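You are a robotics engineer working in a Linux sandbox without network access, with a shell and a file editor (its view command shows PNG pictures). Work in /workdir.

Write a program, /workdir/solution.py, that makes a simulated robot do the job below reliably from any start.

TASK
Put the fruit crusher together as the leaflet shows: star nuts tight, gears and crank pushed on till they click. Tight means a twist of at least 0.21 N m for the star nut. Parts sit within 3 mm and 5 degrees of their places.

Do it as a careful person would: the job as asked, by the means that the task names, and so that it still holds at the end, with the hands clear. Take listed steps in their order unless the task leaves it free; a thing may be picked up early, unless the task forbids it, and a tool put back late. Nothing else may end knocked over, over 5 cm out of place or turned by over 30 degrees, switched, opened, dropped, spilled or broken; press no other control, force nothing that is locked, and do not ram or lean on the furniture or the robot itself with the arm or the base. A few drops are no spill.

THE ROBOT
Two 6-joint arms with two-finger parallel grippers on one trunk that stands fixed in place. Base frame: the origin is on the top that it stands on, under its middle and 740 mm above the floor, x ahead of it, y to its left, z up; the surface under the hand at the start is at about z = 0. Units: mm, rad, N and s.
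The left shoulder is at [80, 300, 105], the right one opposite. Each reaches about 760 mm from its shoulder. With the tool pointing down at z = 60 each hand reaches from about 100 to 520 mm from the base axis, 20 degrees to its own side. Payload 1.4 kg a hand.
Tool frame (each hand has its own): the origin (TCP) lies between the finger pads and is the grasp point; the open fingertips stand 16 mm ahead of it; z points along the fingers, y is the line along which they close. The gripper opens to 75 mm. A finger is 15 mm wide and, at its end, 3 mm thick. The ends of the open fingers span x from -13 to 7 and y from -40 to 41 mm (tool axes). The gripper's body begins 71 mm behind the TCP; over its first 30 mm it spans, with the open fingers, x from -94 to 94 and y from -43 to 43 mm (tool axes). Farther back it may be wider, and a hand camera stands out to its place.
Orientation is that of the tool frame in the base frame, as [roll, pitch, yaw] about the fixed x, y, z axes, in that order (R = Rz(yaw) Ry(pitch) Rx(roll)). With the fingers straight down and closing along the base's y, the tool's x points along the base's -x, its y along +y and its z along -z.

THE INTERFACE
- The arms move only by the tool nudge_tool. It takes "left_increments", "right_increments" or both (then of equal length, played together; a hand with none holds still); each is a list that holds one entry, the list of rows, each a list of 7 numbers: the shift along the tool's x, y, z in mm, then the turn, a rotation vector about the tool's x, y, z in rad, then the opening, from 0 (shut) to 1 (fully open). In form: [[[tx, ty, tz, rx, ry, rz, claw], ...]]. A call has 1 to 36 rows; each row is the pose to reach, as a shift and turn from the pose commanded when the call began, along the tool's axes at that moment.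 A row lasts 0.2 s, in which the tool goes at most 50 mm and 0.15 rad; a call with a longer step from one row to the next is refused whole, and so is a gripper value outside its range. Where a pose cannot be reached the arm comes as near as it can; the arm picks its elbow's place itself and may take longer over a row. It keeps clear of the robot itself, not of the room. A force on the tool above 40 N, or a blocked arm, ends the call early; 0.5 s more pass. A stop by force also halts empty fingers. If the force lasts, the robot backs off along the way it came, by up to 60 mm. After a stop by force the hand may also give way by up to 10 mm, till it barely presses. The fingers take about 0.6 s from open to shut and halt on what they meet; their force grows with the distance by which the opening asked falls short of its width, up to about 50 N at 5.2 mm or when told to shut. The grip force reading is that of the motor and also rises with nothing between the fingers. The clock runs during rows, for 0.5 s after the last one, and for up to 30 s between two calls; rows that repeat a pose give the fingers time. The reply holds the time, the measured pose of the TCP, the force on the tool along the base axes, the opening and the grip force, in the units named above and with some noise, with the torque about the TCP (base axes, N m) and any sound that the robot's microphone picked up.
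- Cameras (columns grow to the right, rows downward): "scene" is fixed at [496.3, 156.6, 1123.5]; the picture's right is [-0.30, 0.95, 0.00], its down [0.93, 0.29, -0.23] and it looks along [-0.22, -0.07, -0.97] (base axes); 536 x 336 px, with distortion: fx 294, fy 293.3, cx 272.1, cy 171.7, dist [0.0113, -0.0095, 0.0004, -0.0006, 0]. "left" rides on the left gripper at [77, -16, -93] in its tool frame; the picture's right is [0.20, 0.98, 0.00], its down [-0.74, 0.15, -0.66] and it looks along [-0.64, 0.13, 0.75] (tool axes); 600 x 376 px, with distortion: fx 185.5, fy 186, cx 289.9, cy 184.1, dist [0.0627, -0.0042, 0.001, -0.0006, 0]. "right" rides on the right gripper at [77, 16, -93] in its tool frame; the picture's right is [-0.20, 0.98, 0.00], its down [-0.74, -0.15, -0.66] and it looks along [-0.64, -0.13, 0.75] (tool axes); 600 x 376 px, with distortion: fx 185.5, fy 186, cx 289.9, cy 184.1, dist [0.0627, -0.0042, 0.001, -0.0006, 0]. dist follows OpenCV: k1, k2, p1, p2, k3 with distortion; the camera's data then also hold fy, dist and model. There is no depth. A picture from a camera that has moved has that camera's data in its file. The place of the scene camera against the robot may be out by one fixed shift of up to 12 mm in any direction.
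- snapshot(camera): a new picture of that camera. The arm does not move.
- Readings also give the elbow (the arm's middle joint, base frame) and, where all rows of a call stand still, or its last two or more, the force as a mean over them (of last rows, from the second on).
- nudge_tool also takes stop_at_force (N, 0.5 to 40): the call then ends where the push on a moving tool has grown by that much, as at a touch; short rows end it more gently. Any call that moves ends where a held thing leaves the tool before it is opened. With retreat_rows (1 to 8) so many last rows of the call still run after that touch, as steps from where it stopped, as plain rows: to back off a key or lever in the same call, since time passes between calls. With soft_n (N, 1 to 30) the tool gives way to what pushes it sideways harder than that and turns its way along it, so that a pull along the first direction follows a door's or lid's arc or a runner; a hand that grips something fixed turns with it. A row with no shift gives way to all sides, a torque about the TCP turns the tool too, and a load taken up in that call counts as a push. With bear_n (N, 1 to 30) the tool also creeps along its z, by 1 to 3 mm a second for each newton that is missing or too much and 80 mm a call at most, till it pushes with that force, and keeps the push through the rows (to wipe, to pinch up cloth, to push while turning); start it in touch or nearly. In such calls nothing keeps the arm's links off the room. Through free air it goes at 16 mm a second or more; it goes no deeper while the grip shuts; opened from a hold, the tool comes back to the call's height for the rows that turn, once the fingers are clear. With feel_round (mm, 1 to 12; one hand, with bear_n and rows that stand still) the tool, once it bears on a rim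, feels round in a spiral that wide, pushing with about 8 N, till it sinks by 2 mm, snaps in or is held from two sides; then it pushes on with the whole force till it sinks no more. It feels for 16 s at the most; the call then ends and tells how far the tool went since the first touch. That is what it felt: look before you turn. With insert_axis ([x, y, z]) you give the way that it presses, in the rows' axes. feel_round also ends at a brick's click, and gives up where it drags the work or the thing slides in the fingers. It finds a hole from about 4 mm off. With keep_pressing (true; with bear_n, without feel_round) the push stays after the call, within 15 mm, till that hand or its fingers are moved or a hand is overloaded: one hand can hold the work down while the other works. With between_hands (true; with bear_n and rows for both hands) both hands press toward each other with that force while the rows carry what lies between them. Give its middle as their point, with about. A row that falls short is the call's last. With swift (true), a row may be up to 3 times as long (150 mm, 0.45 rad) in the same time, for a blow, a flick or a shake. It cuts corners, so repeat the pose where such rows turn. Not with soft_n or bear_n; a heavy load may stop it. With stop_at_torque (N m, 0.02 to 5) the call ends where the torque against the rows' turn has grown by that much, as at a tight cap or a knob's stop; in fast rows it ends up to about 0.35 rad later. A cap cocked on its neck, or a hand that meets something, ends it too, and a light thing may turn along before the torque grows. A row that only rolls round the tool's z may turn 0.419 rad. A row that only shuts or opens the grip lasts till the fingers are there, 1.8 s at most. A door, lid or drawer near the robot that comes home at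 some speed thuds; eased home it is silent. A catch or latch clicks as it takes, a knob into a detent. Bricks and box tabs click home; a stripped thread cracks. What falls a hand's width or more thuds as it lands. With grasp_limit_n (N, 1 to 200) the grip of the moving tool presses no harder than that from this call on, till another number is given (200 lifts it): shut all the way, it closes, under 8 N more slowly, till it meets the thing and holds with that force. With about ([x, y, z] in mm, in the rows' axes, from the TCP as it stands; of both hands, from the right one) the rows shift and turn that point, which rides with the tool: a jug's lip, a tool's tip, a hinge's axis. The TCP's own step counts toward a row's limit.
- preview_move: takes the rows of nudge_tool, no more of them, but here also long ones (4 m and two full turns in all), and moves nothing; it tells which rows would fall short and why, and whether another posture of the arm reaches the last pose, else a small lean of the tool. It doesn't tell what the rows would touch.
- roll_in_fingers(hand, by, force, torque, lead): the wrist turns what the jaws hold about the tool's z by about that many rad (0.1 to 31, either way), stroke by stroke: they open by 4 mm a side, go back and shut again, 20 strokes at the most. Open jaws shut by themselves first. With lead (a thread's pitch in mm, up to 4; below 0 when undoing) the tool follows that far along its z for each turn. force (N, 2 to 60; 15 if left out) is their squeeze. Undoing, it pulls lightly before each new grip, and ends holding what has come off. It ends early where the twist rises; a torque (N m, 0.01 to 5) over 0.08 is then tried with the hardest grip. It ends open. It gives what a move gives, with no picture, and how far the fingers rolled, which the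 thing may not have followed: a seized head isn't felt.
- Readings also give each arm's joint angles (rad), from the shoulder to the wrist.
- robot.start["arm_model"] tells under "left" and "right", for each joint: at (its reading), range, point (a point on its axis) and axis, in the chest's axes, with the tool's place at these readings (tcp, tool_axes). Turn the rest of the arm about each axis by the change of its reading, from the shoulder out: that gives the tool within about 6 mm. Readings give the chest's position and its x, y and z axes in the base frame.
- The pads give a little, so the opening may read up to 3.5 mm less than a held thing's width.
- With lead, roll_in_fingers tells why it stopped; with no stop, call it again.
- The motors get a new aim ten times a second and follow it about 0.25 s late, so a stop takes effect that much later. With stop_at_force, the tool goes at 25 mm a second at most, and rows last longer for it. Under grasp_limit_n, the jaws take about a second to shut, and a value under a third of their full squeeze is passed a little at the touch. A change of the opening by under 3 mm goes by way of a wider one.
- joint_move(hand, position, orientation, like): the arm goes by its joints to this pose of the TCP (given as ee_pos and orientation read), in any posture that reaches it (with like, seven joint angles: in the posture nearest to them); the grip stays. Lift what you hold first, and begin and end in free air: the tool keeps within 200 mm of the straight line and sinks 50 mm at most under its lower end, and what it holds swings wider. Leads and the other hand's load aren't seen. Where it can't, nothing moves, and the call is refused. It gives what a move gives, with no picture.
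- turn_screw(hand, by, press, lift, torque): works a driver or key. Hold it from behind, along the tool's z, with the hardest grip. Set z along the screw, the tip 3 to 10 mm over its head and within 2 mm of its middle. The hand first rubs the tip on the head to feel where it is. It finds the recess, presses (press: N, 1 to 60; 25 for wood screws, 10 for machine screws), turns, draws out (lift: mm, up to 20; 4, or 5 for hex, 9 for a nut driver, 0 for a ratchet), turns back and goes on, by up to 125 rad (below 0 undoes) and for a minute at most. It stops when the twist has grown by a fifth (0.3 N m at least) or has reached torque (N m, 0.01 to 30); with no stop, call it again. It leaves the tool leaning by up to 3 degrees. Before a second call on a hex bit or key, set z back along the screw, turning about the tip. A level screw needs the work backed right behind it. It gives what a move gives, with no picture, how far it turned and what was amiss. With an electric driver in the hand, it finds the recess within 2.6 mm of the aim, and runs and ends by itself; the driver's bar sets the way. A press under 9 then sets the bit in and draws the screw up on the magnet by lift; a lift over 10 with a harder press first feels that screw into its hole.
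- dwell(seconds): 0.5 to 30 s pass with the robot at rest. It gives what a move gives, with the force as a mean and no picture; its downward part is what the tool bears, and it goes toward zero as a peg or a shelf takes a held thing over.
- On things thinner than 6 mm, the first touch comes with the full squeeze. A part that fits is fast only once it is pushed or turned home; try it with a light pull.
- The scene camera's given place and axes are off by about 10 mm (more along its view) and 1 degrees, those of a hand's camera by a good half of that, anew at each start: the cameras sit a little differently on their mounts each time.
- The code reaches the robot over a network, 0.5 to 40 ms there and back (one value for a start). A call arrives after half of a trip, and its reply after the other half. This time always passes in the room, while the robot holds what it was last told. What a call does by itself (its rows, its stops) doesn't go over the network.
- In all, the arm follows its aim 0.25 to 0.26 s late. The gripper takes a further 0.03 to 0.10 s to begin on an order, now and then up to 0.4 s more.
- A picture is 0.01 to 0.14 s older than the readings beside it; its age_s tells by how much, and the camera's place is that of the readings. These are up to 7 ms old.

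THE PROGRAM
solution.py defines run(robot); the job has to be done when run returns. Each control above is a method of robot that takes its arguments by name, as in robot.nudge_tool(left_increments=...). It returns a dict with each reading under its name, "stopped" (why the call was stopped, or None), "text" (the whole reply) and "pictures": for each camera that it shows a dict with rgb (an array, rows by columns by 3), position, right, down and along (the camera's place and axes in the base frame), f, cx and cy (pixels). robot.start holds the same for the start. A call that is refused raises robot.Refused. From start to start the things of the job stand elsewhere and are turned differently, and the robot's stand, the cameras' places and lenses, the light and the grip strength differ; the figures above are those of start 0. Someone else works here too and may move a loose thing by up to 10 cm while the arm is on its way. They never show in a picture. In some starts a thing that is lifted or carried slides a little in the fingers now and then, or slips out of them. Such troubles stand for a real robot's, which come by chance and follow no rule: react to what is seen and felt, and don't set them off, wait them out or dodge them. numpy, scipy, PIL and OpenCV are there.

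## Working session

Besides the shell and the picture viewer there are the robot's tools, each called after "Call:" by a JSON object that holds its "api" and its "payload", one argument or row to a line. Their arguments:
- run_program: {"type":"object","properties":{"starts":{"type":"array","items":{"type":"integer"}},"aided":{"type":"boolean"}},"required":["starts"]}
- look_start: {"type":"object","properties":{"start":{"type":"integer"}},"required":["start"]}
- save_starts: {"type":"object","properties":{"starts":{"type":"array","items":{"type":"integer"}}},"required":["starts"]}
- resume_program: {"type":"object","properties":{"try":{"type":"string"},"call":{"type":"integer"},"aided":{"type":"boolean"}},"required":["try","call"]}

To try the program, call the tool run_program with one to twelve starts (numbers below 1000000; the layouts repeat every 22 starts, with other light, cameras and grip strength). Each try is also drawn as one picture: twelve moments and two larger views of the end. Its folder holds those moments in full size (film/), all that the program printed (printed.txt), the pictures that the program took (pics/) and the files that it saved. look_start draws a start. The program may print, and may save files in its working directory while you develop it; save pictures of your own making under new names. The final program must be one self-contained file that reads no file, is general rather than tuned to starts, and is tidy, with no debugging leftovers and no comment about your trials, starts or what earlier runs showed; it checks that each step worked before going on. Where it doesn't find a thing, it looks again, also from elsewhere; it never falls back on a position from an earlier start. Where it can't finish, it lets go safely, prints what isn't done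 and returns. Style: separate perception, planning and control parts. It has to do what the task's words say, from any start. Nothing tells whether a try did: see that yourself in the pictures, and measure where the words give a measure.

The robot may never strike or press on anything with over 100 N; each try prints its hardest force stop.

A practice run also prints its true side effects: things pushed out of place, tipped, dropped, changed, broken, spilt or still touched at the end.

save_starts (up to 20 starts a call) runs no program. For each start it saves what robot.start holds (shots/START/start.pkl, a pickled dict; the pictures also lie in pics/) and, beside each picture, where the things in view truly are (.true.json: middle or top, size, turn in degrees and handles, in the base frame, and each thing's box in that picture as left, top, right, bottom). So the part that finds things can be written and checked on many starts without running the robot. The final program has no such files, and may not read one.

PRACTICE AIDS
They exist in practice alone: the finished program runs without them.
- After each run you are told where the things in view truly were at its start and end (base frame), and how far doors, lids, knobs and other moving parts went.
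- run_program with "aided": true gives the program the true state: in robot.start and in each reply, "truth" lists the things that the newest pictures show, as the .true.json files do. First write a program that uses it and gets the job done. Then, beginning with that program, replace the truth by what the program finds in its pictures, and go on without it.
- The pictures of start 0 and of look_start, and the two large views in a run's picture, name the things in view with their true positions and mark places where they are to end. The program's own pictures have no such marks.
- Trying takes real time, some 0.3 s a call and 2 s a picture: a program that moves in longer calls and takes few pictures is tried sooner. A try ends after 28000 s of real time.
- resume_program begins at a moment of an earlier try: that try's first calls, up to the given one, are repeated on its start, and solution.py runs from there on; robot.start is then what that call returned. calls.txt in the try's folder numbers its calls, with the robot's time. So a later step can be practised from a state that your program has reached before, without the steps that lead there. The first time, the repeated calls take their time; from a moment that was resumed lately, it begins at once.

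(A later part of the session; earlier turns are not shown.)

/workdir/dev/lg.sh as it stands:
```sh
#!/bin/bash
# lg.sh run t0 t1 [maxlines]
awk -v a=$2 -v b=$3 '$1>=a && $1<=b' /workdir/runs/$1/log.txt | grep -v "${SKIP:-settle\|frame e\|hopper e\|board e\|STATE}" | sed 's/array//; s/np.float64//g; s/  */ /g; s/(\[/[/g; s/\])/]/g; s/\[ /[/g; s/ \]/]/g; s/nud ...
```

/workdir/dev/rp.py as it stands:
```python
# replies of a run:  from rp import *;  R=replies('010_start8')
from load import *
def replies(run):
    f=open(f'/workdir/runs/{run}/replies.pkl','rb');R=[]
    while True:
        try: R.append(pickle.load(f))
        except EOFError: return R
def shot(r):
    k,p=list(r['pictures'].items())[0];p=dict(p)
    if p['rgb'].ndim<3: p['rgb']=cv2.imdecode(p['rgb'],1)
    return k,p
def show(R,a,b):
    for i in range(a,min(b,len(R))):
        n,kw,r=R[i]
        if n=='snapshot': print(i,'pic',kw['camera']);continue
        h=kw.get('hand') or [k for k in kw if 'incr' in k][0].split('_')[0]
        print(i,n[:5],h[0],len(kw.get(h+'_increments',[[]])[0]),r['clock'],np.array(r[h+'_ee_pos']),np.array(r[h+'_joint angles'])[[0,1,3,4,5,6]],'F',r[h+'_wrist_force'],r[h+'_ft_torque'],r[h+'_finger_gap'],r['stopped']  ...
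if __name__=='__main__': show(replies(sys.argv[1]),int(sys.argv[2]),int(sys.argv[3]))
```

```bash
cd /workdir/dev; W=170 ./lg.sh 023_start26 780 1010 120
```

```text
 780.2 DONE 7 hopper [-0.4 0.9 1.6 -0.2 0.1 0.3] ([1., 0., 139.], -90.0, 0) [[290.0, -40.0], 90.0)]
 780.2 == star nut left lies [384.4 118.5 23.3] grip [0. -0.6 -0.8] [0. 6. 20.4] final [197.9 -36.9 139.7] [0.2 -0.6 -0.8] 5.2 cpu157
 790.5 p104l nut e0.78 t0.57 sh1.00 len218 d [5.9 0.4 -1.4] [0.5 0.4 3.9] WIDE from 0.47 
 794.8 p105l nut e0.77 t0.56 sh1.00 len255 d [-0.3 0. 0.4] [-0.2 -0.2 0.1] near+0.00 
 801.9 p106l nut e0.75 t0.77 sh0.80 len221 d [-1.8 0.3 1.] [-0.2 0.6 0.9] near+-0.00 
 801.9 took gap 28.1 inhand [0.2 -0. 0.9 0.6 0.1 0.8] ([88., 164., 43.], 69.0, 0)
 801.9 == star nut left held [387.6 121.4 54.5] grip [-0. -0.6 -0.8] [-0.1 6.3 19.5] final [197.8 -36.8 138.8] [0.1 -0.6 -0.8] 5.5 cpu160
 810.8 p107l nut e0.74 t0.56 sh0.79 len221 d [-1.4 0.7 0.7] [-0.5 -0.5 -0.8] near+-0.01 
 812.5 p108l nut e0.70 t0.48 sh0.79 len221 d [-0.3 0.5 -0.3] [1.4 1.8 1.2] near+-0.00 
 817.6 p109r nut e0.71 t0.30 sh0.53 len109 d [-6.4 2.1 0.7] [16. 21.8 -3.3] WIDE from 0.40 
 817.6 align 1 [-13.4 9.2 14.7] [17.6 23.7 -2.4] F [-0.1 -0.4 1.7] gap 28.1 ([-100., 4., 134.], 36.0, 0)
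 824.4 poise 13.700000000000003 [-0.6 -1.1 12.8] [-0.1 -0.1 -0.1] F [0. 2.2 0.5] gap 28.1 ([-100., 4., 134.], 36.0, 0)
 825.7 push 7.700000000000003 2 2 [-0.5 -0.8 8.] [0.1 -0.2 -0.1] F [-0.7 -2.9 5.5] gap 28.1 ([-100., 4., 134.], 36.0, 0)
 830.3 bring_home [-0.3 0.6 16.4] [-0.6 -0.1 -39.6] F [0.5 -0.5 -3.9] gap 28.1 ([-100., 4., 134.], 36.0, 0)
 833.8 poise 13.700000000000003 [2. 0.3 14.] [-0.3 0.3 0.2] F [1.9 4.8 -2.5] gap 28.1 ([-100., 4., 134.], 36.0, 0)
 835.3 push 7.700000000000003 2 2 [3.2 1.8 7.2] [0.3 -0.3 0.7] F [1.1 0.5 2.3] gap 28.1 ([-100., 4., 134.], 36.0, 0)
 839.9 bring_home [5.1 2. 15.3] [-0.3 -0.6 -38.9] F [-0.5 -1.3 -2.3] gap 28.1 ([-100., 4., 134.], 36.0, 0)
 843.4 poise 13.700000000000003 [0.3 1.3 12.8] [-0.1 0.3 -0.] F [0.9 -0.1 2.5] gap 28.1 ([-100., 4., 134.], 36.0, 0)
 844.7 push 7.700000000000003 2 2 [-0.1 4.2 8.2] [0.6 -0.3 0.4] F [0.8 0.1 4.2] gap 28.1 ([-100., 4., 134.], 36.0, 0)
 849.3 bring_home [1.8 3.3 17.2] [-0.1 -0.7 -39.6] F [0.6 -4.9 -0.7] gap 28.1 ([-100., 4., 134.], 36.0, 0)
 853.7 poise 13.700000000000003 [-1.9 0.3 13.4] [0. 0.1 0.] F [0.6 2.5 -1.4] gap 28.1 ([-100., 4., 134.], 36.0, 0)
 855.1 push 7.700000000000003 2 2 [-2.3 0.9 8.5] [0.2 -0. 0.1] F [-0.6 0.7 4.1] gap 28.1 ([-100., 4., 134.], 36.0, 0)
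 859.7 bring_home [-2.8 -0.1 16.6] [-0.5 -0.4 -40.2] F [-1.1 -0.3 -4.6] gap 28.1 ([-100., 4., 134.], 36.0, 0)
 864.1 poise 13.700000000000003 [-0.4 -1.8 14.] [0.1 0. -0.2] F [1.9 4.3 -2.2] gap 28.1 ([-100., 4., 134.], 36.0, 0)
 865.6 push 7.700000000000003 2 2 [0.3 -2.9 8.6] [-0.3 -0.2 0.3] F [0.5 -0.5 5.2] gap 28.1 ([-100., 4., 134.], 36.0, 0)
 870.2 bring_home [-0.8 -2.7 17.] [-0.7 -0.5 -39.7] F [-0.3 -0.1 -3.7] gap 28.1 ([-100., 4., 134.], 36.0, 0)
 872.7 p110l nut e0.78 t0.42 sh0.80 len176 d [6.8 -2.9 4.9] [-13.9 -22.5 -11.2] WIDE from 0.44 
 881.2 p111r nut e0.50 t0.52 sh0.56 len285 d [-0.3 -0.1 4.5] [9.5 0.5 -16.4] WIDE from 0.38 
 881.2 align 3 [11.1 -5.9 25.9] [-7.4 -18.9 -29.2] F [1.5 1.4 -1.4] gap 28.1 ([-91., -1., 137.], 41.0, 29)
 888.2 poise 13.700000000000003 [1. 1.5 12.6] [-0.2 0.1 0.1] F [-0.3 -2. 0.9] gap 28.1 ([-91., -1., 137.], 41.0, 29)
 889.5 #472 stopped in row 4 (left hand): the force on the tool passed its limit at 40 N (the readings are from after the stop); the commanded pose is now the measured on
 889.5 !! SETBACK the left arm was stopped while it pressed run:2691 > mount:2676 > enter:2755 > g:3224 > push:2625 > press:2377 Setback the left arm was stopped while it
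 890.2 #473 None stops so far: 1, the hardest at 40 N
 891.7 #474 None stops so far: 1, the hardest at 40 N
 892.5 #475 None stops so far: 1, the hardest at 40 N
 893.4 #476 None stops so far: 1, the hardest at 40 N
 893.4 == star nut left held [203.7 -43.4 171.7] grip [0.4 -0.6 -0.7] [-4.8 7.3 15.1] final [197. -34.4 134.4] [0.2 -0.7 -0.7] 7.7 cpu168
 898.1 #477 None stops so far: 1, the hardest at 40 N
 898.9 #478 joint_move: None stops so far: 1, the hardest at 40 N
 904.2 #479 None stops so far: 1, the hardest at 40 N
 904.2 p112l nut e0.70 t0.46 sh0.78 len179 d [-1.4 1.2 -4.5] [-2.9 -3. 30.4] WIDE from 0.42 
 904.2 !! SETBACK the star nut lies 5 mm and 30 degrees from where it did run:2690 > carry:2553 > check_steady:2511 Setback the star nut lies 5 mm and 30 degrees from whe
 906.7 #481 None stops so far: 1, the hardest at 40 N
 908.2 #482 None stops so far: 1, the hardest at 40 N
 908.2 == star nut left held [198.6 -40.1 176.8] grip [0. -0.7 -0.7] [-0.4 6.4 20.] final [197.6 -36.4 139.3] [0.2 -0.6 -0.7] 4.9 cpu170
 910.0 #483 None stops so far: 1, the hardest at 40 N
 910.0 p113l nut e0.65 t0.58 sh0.79 len217 d [0.7 -0.3 -0.1] [-0.3 0.2 0.4] near+0.03 
 911.6 #485 None stops so far: 1, the hardest at 40 N
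 911.6 p114l nut e0.65 t0.50 sh0.79 len217 d [-0.3 0.2 0.3] [-0.8 -1. 0.3] near+0.05 
 916.6 #487 None stops so far: 1, the hardest at 40 N
 916.6 p115r nut e0.49 t0.28 sh0.44 len170 d [-0.2 0.7 1.5] [-0.5 -0.5 1.5] 
 916.6 align 1 [-0.7 0.8 17.3] [-1. -1.5 1.7] F [-1.1 -0.6 0.5] gap 28.1 ([-99., 3., 135.], 36.0, 5)
 919.4 #489 None stops so far: 1, the hardest at 40 N
 920.4 #490 None stops so far: 1, the hardest at 40 N
 920.4 poise 13.700000000000003 [-0. -0.2 15.] [-0.2 0.2 -0.2] F [-0.2 -2.3 3.2] gap 28.1 ([-99., 3., 135.], 36.0, 5)
 921.9 #491 None stops so far: 1, the hardest at 40 N
 921.9 push 7.700000000000003 2 2 [-0. 2.5 9.1] [0.2 0.1 0.] F [-0.2 0.5 5.4] gap 28.1 ([-99., 3., 135.], 36.0, 5)
 924.2 #492 None stops so far: 1, the hardest at 40 N
 925.0 #493 None stops so far: 1, the hardest at 40 N
 926.3 #494 None stops so far: 1, the hardest at 40 N
 926.3 bring_home [-0.8 -0.1 14.6] [0.2 -0.1 -40.2] F [-0.7 3.1 -2.3] gap 28.1 ([-99., 3., 135.], 36.0, 5)
 928.8 #495 None stops so far: 1, the hardest at 40 N
 929.8 #496 None stops so far: 1, the hardest at 40 N
 930.7 #497 None stops so far: 1, the hardest at 40 N
 930.7 poise 13.700000000000003 [1. -0.1 12.7] [0.5 0. 0.1] F [0.2 4. -3.4] gap 28.1 ([-99., 3., 135.], 36.0, 5)
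 932.0 #498 None stops so far: 1, the hardest at 40 N
 932.0 push 7.700000000000003 2 2 [-0.4 1.8 8.8] [0.6 0.1 -0.] F [0.1 -3.4 4.9] gap 28.1 ([-99., 3., 135.], 36.0, 5)
 934.4 #499 None stops so far: 1, the hardest at 40 N
 935.3 #500 None stops so far: 1, the hardest at 40 N
 936.6 #501 None stops so far: 1, the hardest at 40 N
 936.6 bring_home [-0.3 0.9 13.3] [-0.3 -0. -39.8] F [-0.9 3.3 -2.6] gap 28.1 ([-99., 3., 135.], 36.0, 5)
 939.1 #502 None stops so far: 1, the hardest at 40 N
 940.1 #503 None stops so far: 1, the hardest at 40 N
 941.0 #504 None stops so far: 1, the hardest at 40 N
 941.9 #505 None stops so far: 1, the hardest at 40 N
 941.9 poise 13.700000000000003 [-1.5 0.1 14.6] [-0. 0. -0.2] F [-0.5 3.6 -2.4] gap 28.1 ([-99., 3., 135.], 36.0, 5)
 943.5 #506 None stops so far: 1, the hardest at 40 N
 943.5 push 7.700000000000003 2 2 [-0.4 1.5 8.7] [0.2 0.1 0.1] F [-2.1 -2.2 6.5] gap 28.1 ([-99., 3., 135.], 36.0, 5)
 945.8 #507 None stops so far: 1, the hardest at 40 N
 946.5 #508 None stops so far: 1, the hardest at 40 N
 947.9 #509 None stops so far: 1, the hardest at 40 N
 947.9 bring_home [0.3 3. 13.7] [0.2 0. -39.3] F [-1.8 2.3 -3.] gap 28.1 ([-99., 3., 135.], 36.0, 5)
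 950.4 #510 None stops so far: 1, the hardest at 40 N
 951.3 #511 None stops so far: 1, the hardest at 40 N
 951.3 poise 13.700000000000003 [-1.7 0.6 13.7] [-0. 0.1 -0.] F [2.2 -4.4 0.8] gap 28.1 ([-99., 3., 135.], 36.0, 5)
 952.9 #512 None stops so far: 1, the hardest at 40 N
 952.9 push 7.700000000000003 2 2 [-3.5 2.3 8.7] [0.4 0.1 0.2] F [0.7 0. 5.3] gap 28.1 ([-99., 3., 135.], 36.0, 5)
 955.2 #513 None stops so far: 1, the hardest at 40 N
 955.9 #514 None stops so far: 1, the hardest at 40 N
 957.3 #515 None stops so far: 1, the hardest at 40 N
 957.3 bring_home [-3.1 0.6 14.1] [0.1 0.1 -40.3] F [-3.1 2.2 -2.5] gap 28.1 ([-99., 3., 135.], 36.0, 5)
 959.8 #516 None stops so far: 1, the hardest at 40 N
 960.8 #517 None stops so far: 1, the hardest at 40 N
 961.7 #518 None stops so far: 1, the hardest at 40 N
 961.7 poise 13.700000000000003 [-0.4 -1.3 13.3] [-0.1 -0. 0.2] F [0.2 0.2 0.7] gap 28.1 ([-99., 3., 135.], 36.0, 5)
 963.0 #519 None stops so far: 1, the hardest at 40 N
 963.0 push 7.700000000000003 2 2 [-0.8 0.2 8.8] [0.7 -0.2 -0.1] F [1. -0.4 5.9] gap 28.1 ([-99., 3., 135.], 36.0, 5)
 965.4 #520 None stops so far: 1, the hardest at 40 N
 966.3 #521 None stops so far: 1, the hardest at 40 N
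 967.6 #522 None stops so far: 1, the hardest at 40 N
 967.6 bring_home [-1.4 -2.3 15.2] [0.1 -0.5 -40.2] F [-2.3 4.1 -3.] gap 28.1 ([-99., 3., 135.], 36.0, 5)
 970.2 #523 None stops so far: 1, the hardest at 40 N
 970.2 p116l nut e0.73 t0.51 sh0.79 len225 d [-1.9 0.9 0.7] [-1. -1.3 0.4] near+0.03 
 977.2 #525 None stops so far: 1, the hardest at 40 N
 977.2 p117r nut e0.71 t0.30 sh0.51 len125 d [-2.9 4.1 -5.8] [-1.5 -1.8 -6.3] WIDE from 0.48 
 977.2 align 3 [-3. 3. 13.1] [-2.5 -2.6 -5.4] F [-0.7 4.1 -2.9] gap 28.1 ([-97., 2., 135.], 35.0, 2)
 980.0 #527 None stops so far: 1, the hardest at 40 N
 980.9 #528 None stops so far: 1, the hardest at 40 N
 981.8 #529 None stops so far: 1, the hardest at 40 N
 982.8 #530 None stops so far: 1, the hardest at 40 N
 982.8 poise 13.700000000000003 [0.9 0.3 12.5] [-0.2 0.1 0.3] F [1.3 -4. 2.7] gap 28.1 ([-97., 2., 135.], 35.0, 2)
 984.1 #531 None stops so far: 1, the hardest at 40 N
 984.1 push 7.700000000000003 2 2 [-1. 4.3 5.9] [0.6 0.3 -0.1] F [1. -5.2 4.7] gap 28.1 ([-97., 2., 135.], 35.0, 2)
 986.4 #532 None stops so far: 1, the hardest at 40 N
 987.2 #533 None stops so far: 1, the hardest at 40 N
 988.5 #534 None stops so far: 1, the hardest at 40 N
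 989.4 #535 None stops so far: 1, the hardest at 40 N
 989.4 bring_home [-0.2 2.7 5.] [0.6 0.2 -39.3] F [-0.5 1.2 -2.] gap 28.1 ([-97., 2., 135.], 35.0, 2)
 990.5 #536 None stops so far: 1, the hardest at 40 N
 992.3 #537 None stops so far: 1, the hardest at 40 N
```

```bash
cd /workdir/dev; cat w6.py; cat w2.py; cat rr.py; cat /workdir/src/h_pictures.py
```

```text
from rp import *
R=replies(sys.argv[1]);S=[r[2] for r in R[1:] if r[0]=='snapshot']
a=[((shot(S[int(n)-1])[1]['rgb']/255)**.7*255).astype(np.uint8)[:,:,::-1] for n in sys.argv[2:]];a=[cv2.resize(x,(900,564),interpolation=cv2.INTER_CUBIC) for x in a]
cv2.imwrite('/workdir/out/a.png',np.vstack(a) if len(a)<3 else cv2.resize(np.vstack([np.hstack(a[:2]),np.hstack((a+a)[2:4])]),None,fx=.7,fy=.7,interpolation=cv2.INTER_AREA))
# crops of the pictures that show a point (base frame) in a run:  w2.py run x y z [first last]
import os
from rp import *
from mont import montage
run=sys.argv[1];P=np.array([float(v) for v in sys.argv[2:5]]);a,b=(int(sys.argv[5]),int(sys.argv[6])) if len(sys.argv)>5 else (0,40)
R=replies(run);ims=[];n=0
for name,kw,r in R[1:]:
    if name!='snapshot': continue
    n+=1
    if not a<=n<=b: continue
    k,p=shot(r);d=P-np.array(p['position']);z=d@p['along']
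    if z<20 or norm(d)>(420 if k!='scene' else 0): continue
    x,y=d@p['right']/z,d@p['down']/z;r2=x*x+y*y;f=1+.0627*r2-.0042*r2*r2;u,v=p['cx']+p['f']*x*f,p['cy']+p['f']*y*f
    if not(0<u<600 and 0<v<376): continue
    h=float(os.environ.get('H',60))*p['f']/z;sc=160/h;M=np.array([[sc,0,160-sc*u],[0,sc,160-sc*v]])
    im=cv2.warpAffine(((p['rgb']/255)**.7*255).astype(np.uint8)[:,:,::-1].copy(),M,(320,320),flags=cv2.INTER_CUBIC);cv2.putText(im,f'p{n}{k[0]} {norm(d):.0f}',(3,14),0,.5,(0,255,255),1);ims.append(im)
print(len(ims));montage(ims[:12],4)
# replays a run with its own solution.py:  from rr import *; G=load(run); ...hooks...; replay(G,run,state)
import sys,pickle,os,cv2,numpy as np,re
def load(run):
    sys.modules['sol']=m=type(sys)('sol');G=m.__dict__;p=f'/workdir/runs/{run}/solution.py'
    exec(compile(open(p).read(),p,'exec'),G);G['overlay']=lambda *a:None;G['save_state']=lambda *a:None;return G
class End(BaseException): pass
class Tape:
    class Refused(Exception): pass
    def __init__(s,run):
        f=open(f'/workdir/runs/{run}/replies.pkl','rb');s.R=[];s.i=0;s.until=1e9;s.robot=s
        while True:
            try: s.R.append(pickle.load(f))
            except EOFError: break
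        s.start=s.R[0][2];s.last=s.start
    def __getattr__(s,name):
        if name.startswith('__') or name=='sync': raise AttributeError
        def call(**kw):
            s.i+=1
            if s.i>=min(len(s.R),s.until) or s.R[s.i][0]!=name: print('tape ends',s.i,len(s.R),name);raise End
            r=dict(s.R[s.i][2])
            if 'pictures' in r: r['pictures']={k:dict(p,rgb=cv2.imdecode(p['rgb'],1)) for k,p in r['pictures'].items()}
            else: s.last=r
            return r
        return call
def state(G,run,name,T):
    S=G['_statics']();S['robot']=T
    class U(pickle.Unpickler):
        def persistent_load(s,n): return S[n]
        def find_class(s,m,n): return G[n] if n in G and 'numpy' not in m and m not in('builtins','copyreg') else (eval(n,G) if '.' in n and n.split('.')[0] in G else super().find_class(m,n))
    T.i=int(re.search(rf'STATE {name} call (\d+)',open(f'/workdir/runs/{run}/log.txt').read())[1])
    return U(open(f'/workdir/runs/{run}/state_{name}.pkl','rb')).load()
def replay(G,run,name=None,until=1e9):
    T=Tape(run);T.until=until;os.makedirs('/tmp/mock',exist_ok=True);os.chdir('/tmp/mock');G['Job'].MOST_SETBACKS=4
    J=G['JOB'][0]=state(G,run,name,T) if name else G['Job'](T)
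    try: J.run()
    except End: pass
    return J
# ======================================================================
# Perception I: pictures, and fitting a shape's edges to a picture
# ======================================================================

POOR_FIT, GOOD_FIT, LIKELY_FIT, SURE_FIT = 0.27, 0.36, 0.46, 0.5
TINT_WEIGHT = 0.7


def soft_step(x):
    return 1 / (1 + np.exp(-np.clip(x, -20, 20)))


def tint_likeness(colours, board_colour, tint):
    """How much each colour looks like the tint, from 0 to 1, in the light that falls on the board."""
    logs = np.log((np.maximum(colours, 0) + 4) / (board_colour + 4).astype(np.float32))
    light, red, blue = logs[..., 1], logs[..., 0] - logs[..., 1], logs[..., 2] - logs[..., 1]
    if tint == "board":
        return soft_step((light + 0.2) / 0.12)
    if tint == "brass":
        return soft_step((0.5 * red - blue - 0.38) / 0.07)
    if tint == "red":
        return soft_step((red + 0.5 * blue - 0.33) / 0.06)
    green = soft_step((-red - 0.35 * blue - 0.14) / 0.035) * (colours[..., 0] < 235)
    if tint == "green":
        return green
    if tint == "black":
        dark = soft_step((-light - 1.0 + 1.5 * np.clip(blue - red, 0, 0.35)) / 0.12)
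        return dark * (1 - green) * soft_step((0.3 - red) / 0.05) * soft_step((blue + 0.4) / 0.07)
    neutral = soft_step((blue - red - 0.18) / 0.04) * (1 - green)
    return neutral * soft_step((light + (0.65 if tint == "white" else 1.2)) / 0.13)


class Picture:
    """An image with its lens; covers are the robot's parts, in the camera's axes."""

    def __init__(self, shot, camera):
        self.image = cv2.GaussianBlur(shot["rgb"].astype(np.float32), (0, 0), 0.6)
        self.size = np.array(self.image.shape[1::-1])
        self.focal = np.array([shot["f"], shot.get("fy", shot["f"])])
        self.centre = np.array([shot["cx"], shot["cy"]])
        self.distortion = np.array(shot.get("dist", np.zeros(5)))
        self.camera, self.covers, self.board_colour = camera, [], None

    @property
    def pose(self):
        return self.camera.pose

    def evidence_round(self, point, radius):
        pixels = self.project(apply(inverse(self.pose), point + radius * grid(SIGNS, SIGNS, (-0.5, 0.5))))
        return Evidence(self, pixels.min(0) - 6, pixels.max(0) + 6)

    def project(self, points):
        """The pixels of points that are given in the camera's axes."""
        depth = np.maximum(points[..., 2], 1e-3)
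        x, y = points[..., 0] / depth, points[..., 1] / depth
        k1, k2, p1, p2, _ = self.distortion
        r2 = np.minimum(x * x + y * y, 6)
        gain = 1 + k1 * r2 + k2 * r2 * r2
        return np.stack([x * gain + 2 * p1 * x * y + p2 * (r2 + 2 * x * x),
                         y * gain + p1 * (r2 + 2 * y * y) + 2 * p2 * x * y], -1) * self.focal + self.centre

    def in_sight(self, points, covers, margin=1.0):
        """Which of the points, given in the camera's axes, are in the image and behind no cover."""
        pixels = self.project(points)
        seen = (points[:, 2] > 20) & (pixels > 3).all(1) & (pixels < self.size - 4).all(1)
        for shape, placed in covers:
            if seen.any():
                back = inverse(placed)
                seen[seen] = ~shape.hides(back[:3, 3], apply(back, points[seen]), margin)
        return seen

    def colours(self, pixels):
        """The colours at a two-dimensional array of pixels."""
        return cv2.remap(self.image, pixels.astype(np.float32), None, cv2.INTER_CUBIC, borderMode=cv2.BORDER_REPLICATE)

    def likeness(self, colours, tint):
        return tint_likeness(colours, self.board_colour, tint)


class Evidence:
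    """Maps of the edges and tints in a part of a picture, to score many placings of a contour at once."""

    def __init__(self, picture, low, high):
        self.picture, self.low = picture, np.clip(low, 0, picture.size - 4).astype(int)
        high = np.clip(high, self.low + 4, picture.size).astype(int)
        self.crop, self.maps = picture.image[self.low[1]:high[1], self.low[0]:high[0]], {}
        dx, dy = (cv2.Sobel(self.crop, cv2.CV_32F, *order, scale=1 / 8) for order in ((1, 0), (0, 1)))
        xx, xy, yy = (cv2.transform(product, np.ones((1, 3))) for product in (dx * dx, dx * dy, dy * dy))
        slopes = [np.sqrt(np.maximum(c * c * xx + 2 * c * s * xy + s * s * yy, 0))
                  for c, s, _ in (map(float, heading(k * PI / 6)) for k in range(6))]
        self.layers = {None: [slope / (slope + 10) for slope in slopes]}

    def read(self, tint, blur, layer, pixels):
        """Values from a blurred map of a tint, or with no tint from those of the edges' six directions."""
        if tint not in self.layers:
            self.layers[tint] = [self.picture.likeness(self.crop, tint)]
        if (tint, blur) not in self.maps:
            self.maps[tint, blur] = np.array([np.pad(cv2.GaussianBlur(values, (0, 0), blur), 1)
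                                              for values in self.layers[tint]])
        at = np.clip(pixels + (1.5 - self.low).astype(np.float32), 0, np.float32(self.crop.shape[1::-1]) + 1)
        return self.maps[tint, blur][layer, at[..., 1].astype(np.int32), at[..., 0].astype(np.int32)]

    def scores(self, contour, pixels, blur, tint_weight=TINT_WEIGHT):
        """How well the contour fits with its points at each of these sets of pixels."""
        pixels, weights = pixels.astype(np.float32), (contour.weights / contour.weights.sum()).astype(np.float32)
        layer = np.round(np.arctan2(contour.normals[:, 1], contour.normals[:, 0]) / (PI / 6)).astype(int) % 6
        scores = self.read(None, blur, layer, pixels) @ weights
        for tint in set(contour.edges.tints[contour.rim]):
            rim = contour.rim & (contour.edges.tints == tint)
            step = ((0.8 + 0.6 * blur) * contour.normals[rim]).astype(np.float32)
            inside, outside = (self.read(TINTS[tint], blur, 0, pixels[:, rim] + k * step) for k in (-1, 1))
            scores += tint_weight * (inside - outside) @ weights[rim]
        return scores


class Contour:
    """The edges that a shape would show in a picture, and how they move with a twist of the shape."""

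    def __init__(self, picture, shape, placed, covers, most=350):
        eye = inverse(placed)[:3, 3]
        edges, outline = shape.edges_seen_from(eye)
        seen = picture.in_sight(apply(placed, edges.points), covers)
        self.share = edges.lengths[seen].sum() / max(edges.lengths.sum(), 1e-6)
        stride = max(int(math.ceil(seen.sum() / most)), 1)
        index = np.flatnonzero(seen)[::stride]
        self.picture, self.edges, outline = picture, edges[index], outline[index]
        self.outward = unit(self.edges.normals.sum(1))
        self.move_to(placed)
        rays = self.edges.points - eye
        beside = unit(np.cross(rays, self.edges.directions))
        beside *= np.sign((beside * self.outward).sum(1))[:, None]
        passing = rays + beside * np.linalg.norm(rays, axis=1, keepdims=True) * 2 / picture.focal[0]
        self.rim = outline & (self.edges.tints > 0) & ~shape.hides(eye, eye + 3 * passing, 0.0)
        self.outward = np.where(outline[:, None], beside, self.outward)
        self.move_to(placed)
        self.length = stride * self.lengths.sum()
        self.weights = np.minimum(stride * self.lengths, 6) * self.edges.crispness * np.where(outline, 1, 0.6)

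    def move_to(self, placed):
        points = self.edges.points
        self.pixels = self.picture.project(apply(placed, points))
        shifted = self.picture.project(apply(placed, points + 0.05 * np.eye(3)[:, None]))
        by_shift = np.moveaxis(shifted - self.pixels, 0, -1) / 0.05
        self.jacobian = np.concatenate([by_shift, np.cross(points[:, None], by_shift)], -1)
        along = np.einsum("nij,nj->ni", by_shift, self.edges.directions)
        self.lengths = np.linalg.norm(along, axis=1) * self.edges.lengths
        normals = unit(np.c_[-along[:, 1], along[:, 0]])
        self.normals = normals * np.where(np.einsum("ni,nij,nj->n", normals, by_shift, self.outward) < 0, -1, 1)[:, None]
        self.slopes = np.einsum("ni,nij->nj", self.normals, self.jacobian)

    def likeness(self, colours):
        """For colours that are sampled across each edge, how much they look like its tint."""
        result = np.zeros(colours.shape[:2], np.float32)
        for tint in set(self.edges.tints[self.rim]):
            rows = self.rim & (self.edges.tints == tint)
            result[rows] = self.picture.likeness(colours[rows], TINTS[tint])
        return result

    def nearest_edges(self, reach):
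        """For each point the way to the likeliest edge along its normal, that edge's clarity, and the tint's fall."""
        steps = np.arange(-math.ceil(2 * reach) - 2.5, math.ceil(2 * reach) + 2.6, 0.5)
        across = self.pixels[:, None] + self.normals[:, None] * steps[:, None]
        along = np.c_[self.normals[:, 1], -self.normals[:, 0]][:, None]
        colours = sum(self.picture.colours(across + k * along) for k in (-1, 0, 1)) / 3
        slope = np.linalg.norm(colours[:, 2:] - colours[:, :-2], axis=2)[:, 1:-1]
        likeness = self.likeness(colours)
        fall = likeness[:, :-6] - likeness[:, 6:]
        before, here, after, steps = slope[:, :-2], slope[:, 1:-1], slope[:, 2:], steps[3:-3]
        appeal = np.sqrt(here) * np.exp(-0.5 * (steps / (1.5 * reach)) ** 2) * (1 + 1.5 * np.clip(fall, -0.4, 1))
        appeal[(here < before) | (here <= after) | (here < 2.5)] = 0
        rows, best = np.arange(len(appeal)), appeal.argmax(1)
        a, b, c = before[rows, best], here[rows, best], after[rows, best]
        found = appeal[rows, best] > 0
        ways = np.where(found, steps[best] + 0.25 * (a - c) / np.minimum(a - 2 * b + c, -1e-6), 0)
        return ways, found * b / (b + 6), fall[:, len(steps) // 2]

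    def search(self, covariance, rng, tint_weight):
        """The twist, within the covariance, that lays the edges best on the picture."""
        wander, prior = self.wander(covariance), np.linalg.inv(covariance)
        evidence = Evidence(self.picture, self.pixels.min(0) - 3 * wander - 8, self.pixels.max(0) + 3 * wander + 8)
        mean, scatter = np.zeros(6), covariance
        for blur in np.geomspace(np.clip(wander / 2.5, 1, 4), 0.7, 3 if wander < 4 else 6):
            twists = rng.multivariate_normal(mean, scatter, 400 if wander < 4 else 900, method="cholesky")
            twists[0] = mean
            pixels = (twists @ self.jacobian.reshape(-1, 6).T).reshape(len(twists), -1, 2) + self.pixels
            scores = evidence.scores(self, pixels, blur, tint_weight) - 0.002 * ((twists @ prior) * twists).sum(1)
            elite = twists[np.argsort(-scores)[:25]]
            mean, scatter = elite[:6].mean(0), 1.3 * np.cov(elite.T) + 1e-4 * covariance
        return mean

    def wander(self, covariance):
        """By how many pixels the edges may be off."""
        return math.sqrt(np.percentile(((self.slopes @ covariance) * self.slopes).sum(1), 85))


@dataclass
class Sighting:
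    """A shape's pose in a camera's axes, with what the picture tells about it and how well it fits."""
    placed: np.ndarray
    information: np.ndarray = field(default_factory=lambda: np.zeros((6, 6)))
    pull: np.ndarray = field(default_factory=lambda: np.zeros(6))
    edges: float = 0.0
    tint: float = 0.0
    share: float = 0.0
    length: float = 0.0

    @property
    def score(self):
        return 0.7 * self.edges + 0.3 * self.tint

    @property
    def seen(self):
        return self.score > GOOD_FIT and self.length > 40

    @property
    def absent(self):
        """Enough of the shape should show, and does not."""
        return self.score < POOR_FIT and self.length > 100


def measure_edges(contour, reach):
    """The ways to the picture's edges, and the weight of each in a least-squares fit."""
    ways, clarity, _ = contour.nearest_edges(reach)
    return ways, clarity * contour.weights / (6 * (0.25 * reach + 0.1) ** 2)


def robust(weights, residuals, reach):
    return weights / (1 + (residuals / (0.7 * reach)) ** 2) ** 2


def judge(contour, placed):
    """The sighting of a shape at the pose that its contour is in."""
    ways, clarity, fall = contour.nearest_edges(0.7)
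    weights = robust(clarity * contour.weights / (6 * 0.28 ** 2), ways, 0.7)
    hits = np.minimum(1.6 * clarity, 1) * np.exp(-0.5 * (ways / 0.6) ** 2)
    edges = np.average(hits, weights=contour.weights)
    rim = contour.rim & (contour.weights > 0)
    tint = np.average(fall[rim], weights=contour.weights[rim]) if rim.sum() > 4 else edges
    return Sighting(placed, (contour.slopes.T * weights) @ contour.slopes, contour.slopes.T @ (weights * ways),
                    edges, tint, contour.share, contour.length)


def fit_shape(picture, shape, expected, covariance, covers, rng=None, tint_weight=TINT_WEIGHT):
    """Finds the shape near its expected pose in the camera's axes; covariance is that of a twist of it.

    With a source of chance it is first sought all over that covariance, else only drawn to the nearest edges.
    """
    contour = Contour(picture, shape, expected, covers, most=130)
    if len(contour.pixels) < 12:
        return Sighting(expected, share=contour.share)
    placed, prior = expected, np.linalg.inv(covariance)
    if rng and contour.wander(covariance) > 1.0:
        placed = expected @ from_twist(contour.search(covariance, rng, tint_weight))
    contour = Contour(picture, shape, placed, covers)
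    for count, reach in enumerate((2.0, 1.5, 1.0, 0.8, 0.7)):
        if len(contour.pixels) < 12:
            return Sighting(expected, share=contour.share)
        ways, weights = measure_edges(contour, reach)
        strayed, step = to_twist(inverse(expected) @ placed), np.zeros(6)
        for _ in range(4):
            weighted = contour.slopes.T * robust(weights, ways - contour.slopes @ step, reach)
            step = np.linalg.solve(weighted @ contour.slopes + prior, weighted @ ways - prior @ strayed)
        placed = placed @ from_twist(step)
        if count == 1:
            contour = Contour(picture, shape, placed, covers)
        else:
            contour.move_to(placed)
    return judge(contour, placed)
```

```bash
cd /workdir/dev; SKIP='settle\|frame e\|hopper e\|board e\|STATE\|stops so far' W=170 ./lg.sh 023_start26 985 1400 120; cat /tmp/b3.txt
```

```text
 989.4 bring_home [-0.2 2.7 5.] [0.6 0.2 -39.3] F [-0.5 1.2 -2.] gap 28.1 ([-97., 2., 135.], 35.0, 2)
1002.9 p118r nut e0.79 t0.29 sh1.00 len229 d [2.2 -1.6 -2.] [0.9 0.8 -0.2] near+0.00 
1005.5 p119r nut e0.75 t0.34 sh1.00 len258 d [1. -0.7 -0.5] [0.3 0.4 -0.1] near+0.00 
1015.4 strokes 2 out 6.9 twist 0.10 gap 28.7 rise 0.5 angle 105 F [-1.5 -3.4 0.] [2.9 -0. -0.5]
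1023.6 strokes 2 out 6.4 twist 0.10 gap 28.8 rise 0.9 angle 105 F [0.3 -0.9 1.3] [2.8 -0.2 -0.5]
1031.1 strokes 2 out 5.8 twist 0.08 gap 28.7 rise 1.1 angle 105 F [-0.9 -5.4 -0.6] [2.3 -0.1 -0.8]
1039.3 strokes 2 out 5.2 twist 0.08 gap 28.8 rise 0.8 angle 105 F [0.8 0.3 -0.4] [2. 0.3 -1.5]
1047.0 strokes 2 out 4.6 twist 0.07 gap 28.7 rise 0.7 angle 105 F [-0.6 -4.9 -0.1] [2.3 -0. -1.1]
1055.2 strokes 2 out 4.0 twist 0.12 gap 28.7 rise 0.7 angle 105 F [-1.5 -5. -0.1] [1.9 -0.2 -0.9]
1063.6 strokes 2 out 3.4 twist 0.07 gap 28.7 rise 0.6 angle 105 F [0.1 -3.7 -0.4] [1.5 -0.1 -0.9]
1071.5 strokes 2 out 2.9 twist 0.15 gap 28.7 rise 0.9 angle 105 F [0.7 -4. -0.8] [1.4 -0.5 -0.1]
1079.3 strokes 2 out 2.3 twist 0.12 gap 28.8 rise 1.1 angle 105 F [-0.6 -4.1 0.5] [1.5 -0.3 -0.3]
1087.4 strokes 2 out 1.7 twist 0.09 gap 28.7 rise 1.0 angle 105 F [-1.7 -4.9 -0.5] [2.1 -0.1 -1.1]
1095.0 strokes 2 out 1.1 twist 0.42 gap 28.8 rise 0.9 angle 105 F [0.3 -7.1 -2.4] [0.3 -1. -0.4]
1107.3 wrench out 1.1 twist 0.07 gap 28.3 rise 0.9 angle 105 F [1.2 -0.5 -0.1] [-3.4 -5.2 -0.]
1110.1 p120r nut e0.83 t0.62 sh0.86 len188 d [-0.1 4.5 -2.5] [-2.7 1.3 -17.6] WIDE from 0.45 
1110.1 DONE 8 star nut [-1.2 -2. -0.7 0.2 -2.5 0.] ([-95., 1., 119.], 12.0, 0) [[290.0, -40.0], 90.0)]
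1110.1 == star nut left lies [369.5 277.2 23.3] grip [0. 0. -1.] [0. 4. 22.5] rest [342.3 256.3 34.5] [0. 0. -1.] 16.9 cpu186
1125.6 p121l nut e0.52 t0.57 sh1.00 len211 d [-0.1 -0.2 -0.8] [-0.1 0. -0.2] near+0.00 
1128.1 p122l nut e0.49 t0.55 sh1.00 len242 d [0.4 -0.5 -0.5] [-0. 0. -0.2] near+0.00 
1132.3 p123l nut e0.69 t0.75 sh0.79 len211 d [3.3 -1.1 -2.6] [0.4 1.1 -0.9] near+-0.00 
1132.3 took gap 28.6 inhand [0.2 -2.3 -1.1 1. 0. -0.9] ([73., 317., 41.], 49.0, 0)
1132.3 == star nut left held [371.3 274.9 50.6] grip [0. -0. -1.] [-0.3 6.7 23.5] rest [339.7 255.9 35.5] [0. 0. -1.] 19.2 cpu192
1140.0 p124l nut e0.65 t0.78 sh0.79 len213 d [1.3 0.2 -1.4] [-0.1 -0.1 0.] near+-0.00 
1146.9 p125l nut e0.62 t0.62 sh1.00 len209 d [-1.2 -0.5 -2.3] [0.4 -1.2 -0.6] near+0.00 
1146.9 == star nut right lies [343.9 255.3 23.1] grip [0. -0.7 -0.7] [0. 5.7 30.2] rest [398.7 -213.7 42.2] [0.7 -0. -0.7] 14.8 cpu199
1165.4 p126r nut e0.78 t0.44 sh1.00 len228 d [4. -1. -0.1] [-1. 1.3 -1.3] 
1168.9 p127r nut e0.78 t0.41 sh1.00 len251 d [-2. 1.8 0.4] [-0.2 0.4 -0.5] 
1175.9 p128r nut e0.86 t0.55 sh0.85 len238 d [-0.4 -0.9 1.1] [-0.8 0.5 -2.2] near+-0.00 
1175.9 took gap 27.6 inhand [-0.1 1.3 1.4 1. 0. -2.1] ([45., 298., 40.], 75.0, 0)
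1175.9 == star nut right held [343. 255. 52.] grip [0. -0.7 -0.7] [-0. 4.8 28.8] final [387. -48.5 147.9] [0.3 0.6 -0.7] 9.4 cpu204
1186.6 p129r nut e0.81 t0.62 sh0.85 len238 d [-0. -0.1 0.1] [0.8 0.2 0.5] near+-0.00 
1188.5 p130r nut e0.85 t0.71 sh0.85 len239 d [0.1 -0.5 0.1] [-0.1 -0.1 0.] near+-0.00 
1192.7 p131l nut e0.58 t0.46 sh0.62 len211 d [0.2 -1.6 0.4] [0.4 0.2 1.] near+-0.01 
1192.7 align 1 [2. -1.8 18.5] [-0.6 -0.9 0.9] F [1.2 1.7 1.7] gap 27.6 ([96., -2., 136.], 123.0, 1)
1196.7 poise 13.700000000000003 [-0.1 0.2 18.6] [-0. -0.2 0.1] F [-4.5 -1.2 -2.8] gap 27.6 ([96., -2., 136.], 123.0, 1)
1198.7 push 7.700000000000003 2 2 [0.4 -1. 8.8] [-0.5 0.1 -0.2] F [7.4 3.7 4.1] gap 27.4 ([96., -2., 136.], 123.0, 1)
1204.6 bring_home [-22.8 -15.5 9.3] [-2.1 0.9 -36.6] F [3.9 1. 0.5] gap 27.4 ([96., -2., 136.], 123.0, 1)
1216.3 p132r nut e0.22 t-0.00 sh0.12 len29 d [-0.1 -0.8 -0.2] [-0.1 -0. 0.] near+-0.02 UNSEEN
1220.2 p133r nut e0.18 t0.00 sh0.12 len27 d [0.2 -0.4 0.3] [0.1 -0. -0.1] near+-0.02 UNSEEN
1233.5 strokes 3 out 8.7 twist 0.07 gap 26.5 rise 0.0 angle 45 F [-6.3 -6.2 -5.2] [-1.3 -0.7 -3.1]
1241.6 !! SETBACK the fingers closed to 0 mm on the star nut run:2902 > g:3224 > wrench:2888 Setback the fingers closed to 0 mm on the star nut
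1246.9 p134r nut e0.23 t0.00 sh0.10 len24 d [0.2 -0.8 0.3] [-0. -0.1 -0.1] near+0.16 UNSEEN
1255.8 !! SETBACK the right hand does not get round the star nut run:2899 > reach:2528 Setback the right hand does not get round the star nut
1261.0 p136r nut e0.14 t-0.00 sh0.11 len26 d [0.1 -0.4 0.] [0.1 -0. -0.1] near+0.10 UNSEEN
1264.5 p137r nut e0.12 t-0.00 sh0.10 len26 d [0.2 0.3 0.2] [0. -0. 0.] near+0.08 UNSEEN
1277.3 strokes 3 out 8.7 twist 0.03 gap 27.0 rise 0.0 angle 40 F [1.3 0.5 0.1] [-3.2 -1.6 -3.]
1285.8 !! SETBACK the fingers closed to 0 mm on the star nut run:2902 > g:3224 > wrench:2888 Setback the fingers closed to 0 mm on the star nut
1291.3 p138r nut e0.20 t-0.00 sh0.09 len23 d [-0.2 0. -0.2] [0.1 0. -0.1] near+0.14 UNSEEN
1307.3 strokes 3 out 8.7 twist 0.05 gap 27.0 rise 0.0 angle 45 F [-5.7 -4.9 -3.6] [-3.5 -2.7 -3.4]
1315.6 !! SETBACK the fingers closed to 0 mm on the star nut run:2902 > g:3224 > wrench:2888 Setback the fingers closed to 0 mm on the star nut
1317.8 GAVE UP star nut
1317.8 == white gear left lies [509. 90.8 20.] grip [0. 0.7 -0.7] [0. -7.1 24.9] rest [459.9 131.1 36.9] [0.6 -0.4 -0.7] 12.0 cpu212
1326.2 p140l gear e0.79 t0.36 sh1.00 len321 d [-0.4 0. -0.5] [0.3 -0.2 0.5] near+0.00 
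1328.7 p141l gear e0.69 t0.16 sh1.00 len339 d [0. -0. -0.5] [2.5 -0. 4.3] near+-0.00 
1334.0 p142l gear e0.63 t0.12 sh0.83 len308 d [0.4 -1.1 -0.5] [-0.4 0.2 0.1] near+0.00 
1334.0 took gap 19.7 inhand [0.6 0.5 -0.8 0. -0.3 -0.] ([232., 125., 29.], -43.0, 30)
1334.0 == white gear left held [507.7 90.6 41.7] grip [-0. 0.7 -0.7] [-0.5 -7.5 25.7] rest [459.7 131.8 37.7] [0.6 -0.3 -0.7] 11.4 cpu215
1341.0 p143l gear e0.70 t-0.50 sh0.83 len306 d [-0. 0.1 -0.2] [0.3 0.7 -0.1] near+0.00 UNSEEN
1350.8 p144l gear e0.81 t-0.00 sh1.00 len313 d [1.3 0.4 -0.2] [-0.2 -1.1 -5.2] near+0.01 
1350.8 == white gear left lies [469.2 126.7 21.9] grip [0. 0.3 -1.] [0. -4.1 26.3] final [304.3 37.4 97.8] [0.2 -1. -0.1] 7.0 cpu220
1356.0 p145l gear e0.66 t0.56 sh1.00 len374 d [-2.8 1.4 0.4] [0.1 0.4 0.4] near+0.02 
1358.5 p146l gear e0.59 t0.41 sh0.96 len377 d [-0.3 -0.2 0.2] [0.2 0.1 -2.] near+0.00 
1365.5 p147l gear e0.68 t-0.17 sh0.78 len329 d [-0.2 -0.3 -0.3] [0.7 1.4 -0.] near+0.01 
1365.5 took gap 19.7 inhand [0.3 -0.8 -0.8 -1.7 -0.1 -0.] ([193., 161., 37.], -47.0, 0)
1365.5 == white gear left held [467.8 127.6 49.2] grip [-0. 0.3 -1.] [-0.3 -4.1 27.] final [307.2 34.6 97.4] [0.2 -1. -0.1] 6.8 cpu223
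1373.7 !! SETBACK the frame is not where it was run:2690 > carry:2552 > watch:2499 > sight:2467 > look:2455 Missing the frame is not where it was
1373.7 FORGET frame [283.5 -59.2 70.9] recover
1388.8 view [272. -307.6 252.8] [0.5 0.5 -0.7] cpu225 []
1395.3 view [90.1 95.4 225.4] [0.7 0.6 -0.4] cpu226 ['frame'] []
```

```bash
cd /workdir/dev; cat w3.py; python w3.py 023_start26 1190 1208; python w6.py 023_start26 130 131 132 109
```

```text
# joint aims against readings round a time:  w3.py run t0 t1
from rp import *
np.set_printoptions(precision=3,suppress=True,linewidth=200)
R=replies(sys.argv[1]);a,b=map(float,sys.argv[2:4])
for i,(n,kw,r) in enumerate(R):
    if n in('snapshot','start') or not a<=r['clock']<=b: continue
    h=kw.get('hand') or [k for k in kw if 'incr' in k][0].split('_')[0];rows=kw.get(h+'_increments',[[[0]*7]])[0]
    print(i,h[0],len(rows),r['clock'],np.array(rows[-1][:3]).round(1),r[h+'_ee_pos'],np.array(r[h+'_joint angles'])[[0,1,3,4,5,6]],'F',r[h+'_wrist_force'],r[h+'_finger_gap'],r['stopped'] or '')
605 l 16 1192.7 [  76.4 -423.9   19.4] [430.1, 21.4, 207.0] [ 0.415  0.007  2.053 -0.021  1.168  1.443] F [-1.1, 1.4, 2.6] 2.9 
607 r 2 1193.9 [-6.   2.2 -3.5] [389.3, -48.1, 161.4] [ 0.445  0.459  1.183  1.36   0.799 -1.321] F [5.9, 1.8, 1.4] 27.6 
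608 r 2 1194.8 [ 0.  -1.6  2.6] [389.5, -47.4, 165.6] [ 0.445  0.463  1.164  1.375  0.794 -1.323] F [-5.8, -1.7, -3.4] 27.6 
609 r 2 1195.8 [0.5 1.  1.4] [388.2, -47.4, 164.3] [ 0.445  0.466  1.164  1.382  0.789 -1.33 ] F [-5.4, -1.2, -2.6] 27.6 
610 r 2 1196.7 [ 0.8 -0.7  0.9] [388.4, -47.4, 163.4] [ 0.445  0.469  1.164  1.382  0.789 -1.33 ] F [-4.5, -1.2, -2.8] 27.6 
611 r 7 1198.7 [9.7 1.5 2.9] [388.8, -48.2, 153.8] [ 0.445  0.466  1.204  1.347  0.796 -1.323] F [7.4, 3.7, 4.1] 27.4 
612 r 10 1201.2 [5.8 6.2 6.5] [365.7, -59.5, 150.6] [ 0.529  0.059  1.763  0.73   1.121 -0.503] F [6.0, -13.8, 7.7] 27.2 
613 r 3 1202.3 [  3.9   9.7 -16.9] [365.3, -60.1, 151.0] [ 0.527  0.058  1.763  0.735  1.112 -0.515] F [7.4, 1.0, 1.3] 27.3 
614 r 4 1203.7 [ -8.7   1.9 -10.8] [365.1, -60.6, 151.3] [ 0.525  0.059  1.759  0.742  1.112 -0.52 ] F [-0.3, -2.0, -11.2] 27.4 
615 r 2 1204.6 [ 9.4 -1.5  9.3] [365.1, -60.5, 150.9] [ 0.525  0.059  1.759  0.74   1.112 -0.52 ] F [3.9, 1.0, 0.5] 27.4 
616 r 2 1205.7 [0. 0. 0.] [366.3, -65.3, 150.8] [ 0.515  0.061  1.754  0.756  1.114 -0.534] F [2.3, -2.9, -0.6] 36.3 
617 r 6 1207.5 [  1.1  -1.5 -42.3] [358.0, -87.5, 179.9] [ 0.475 -0.007  1.709  0.88   1.105 -0.581] F [-0.2, 1.8, -2.5] 36.4 
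```

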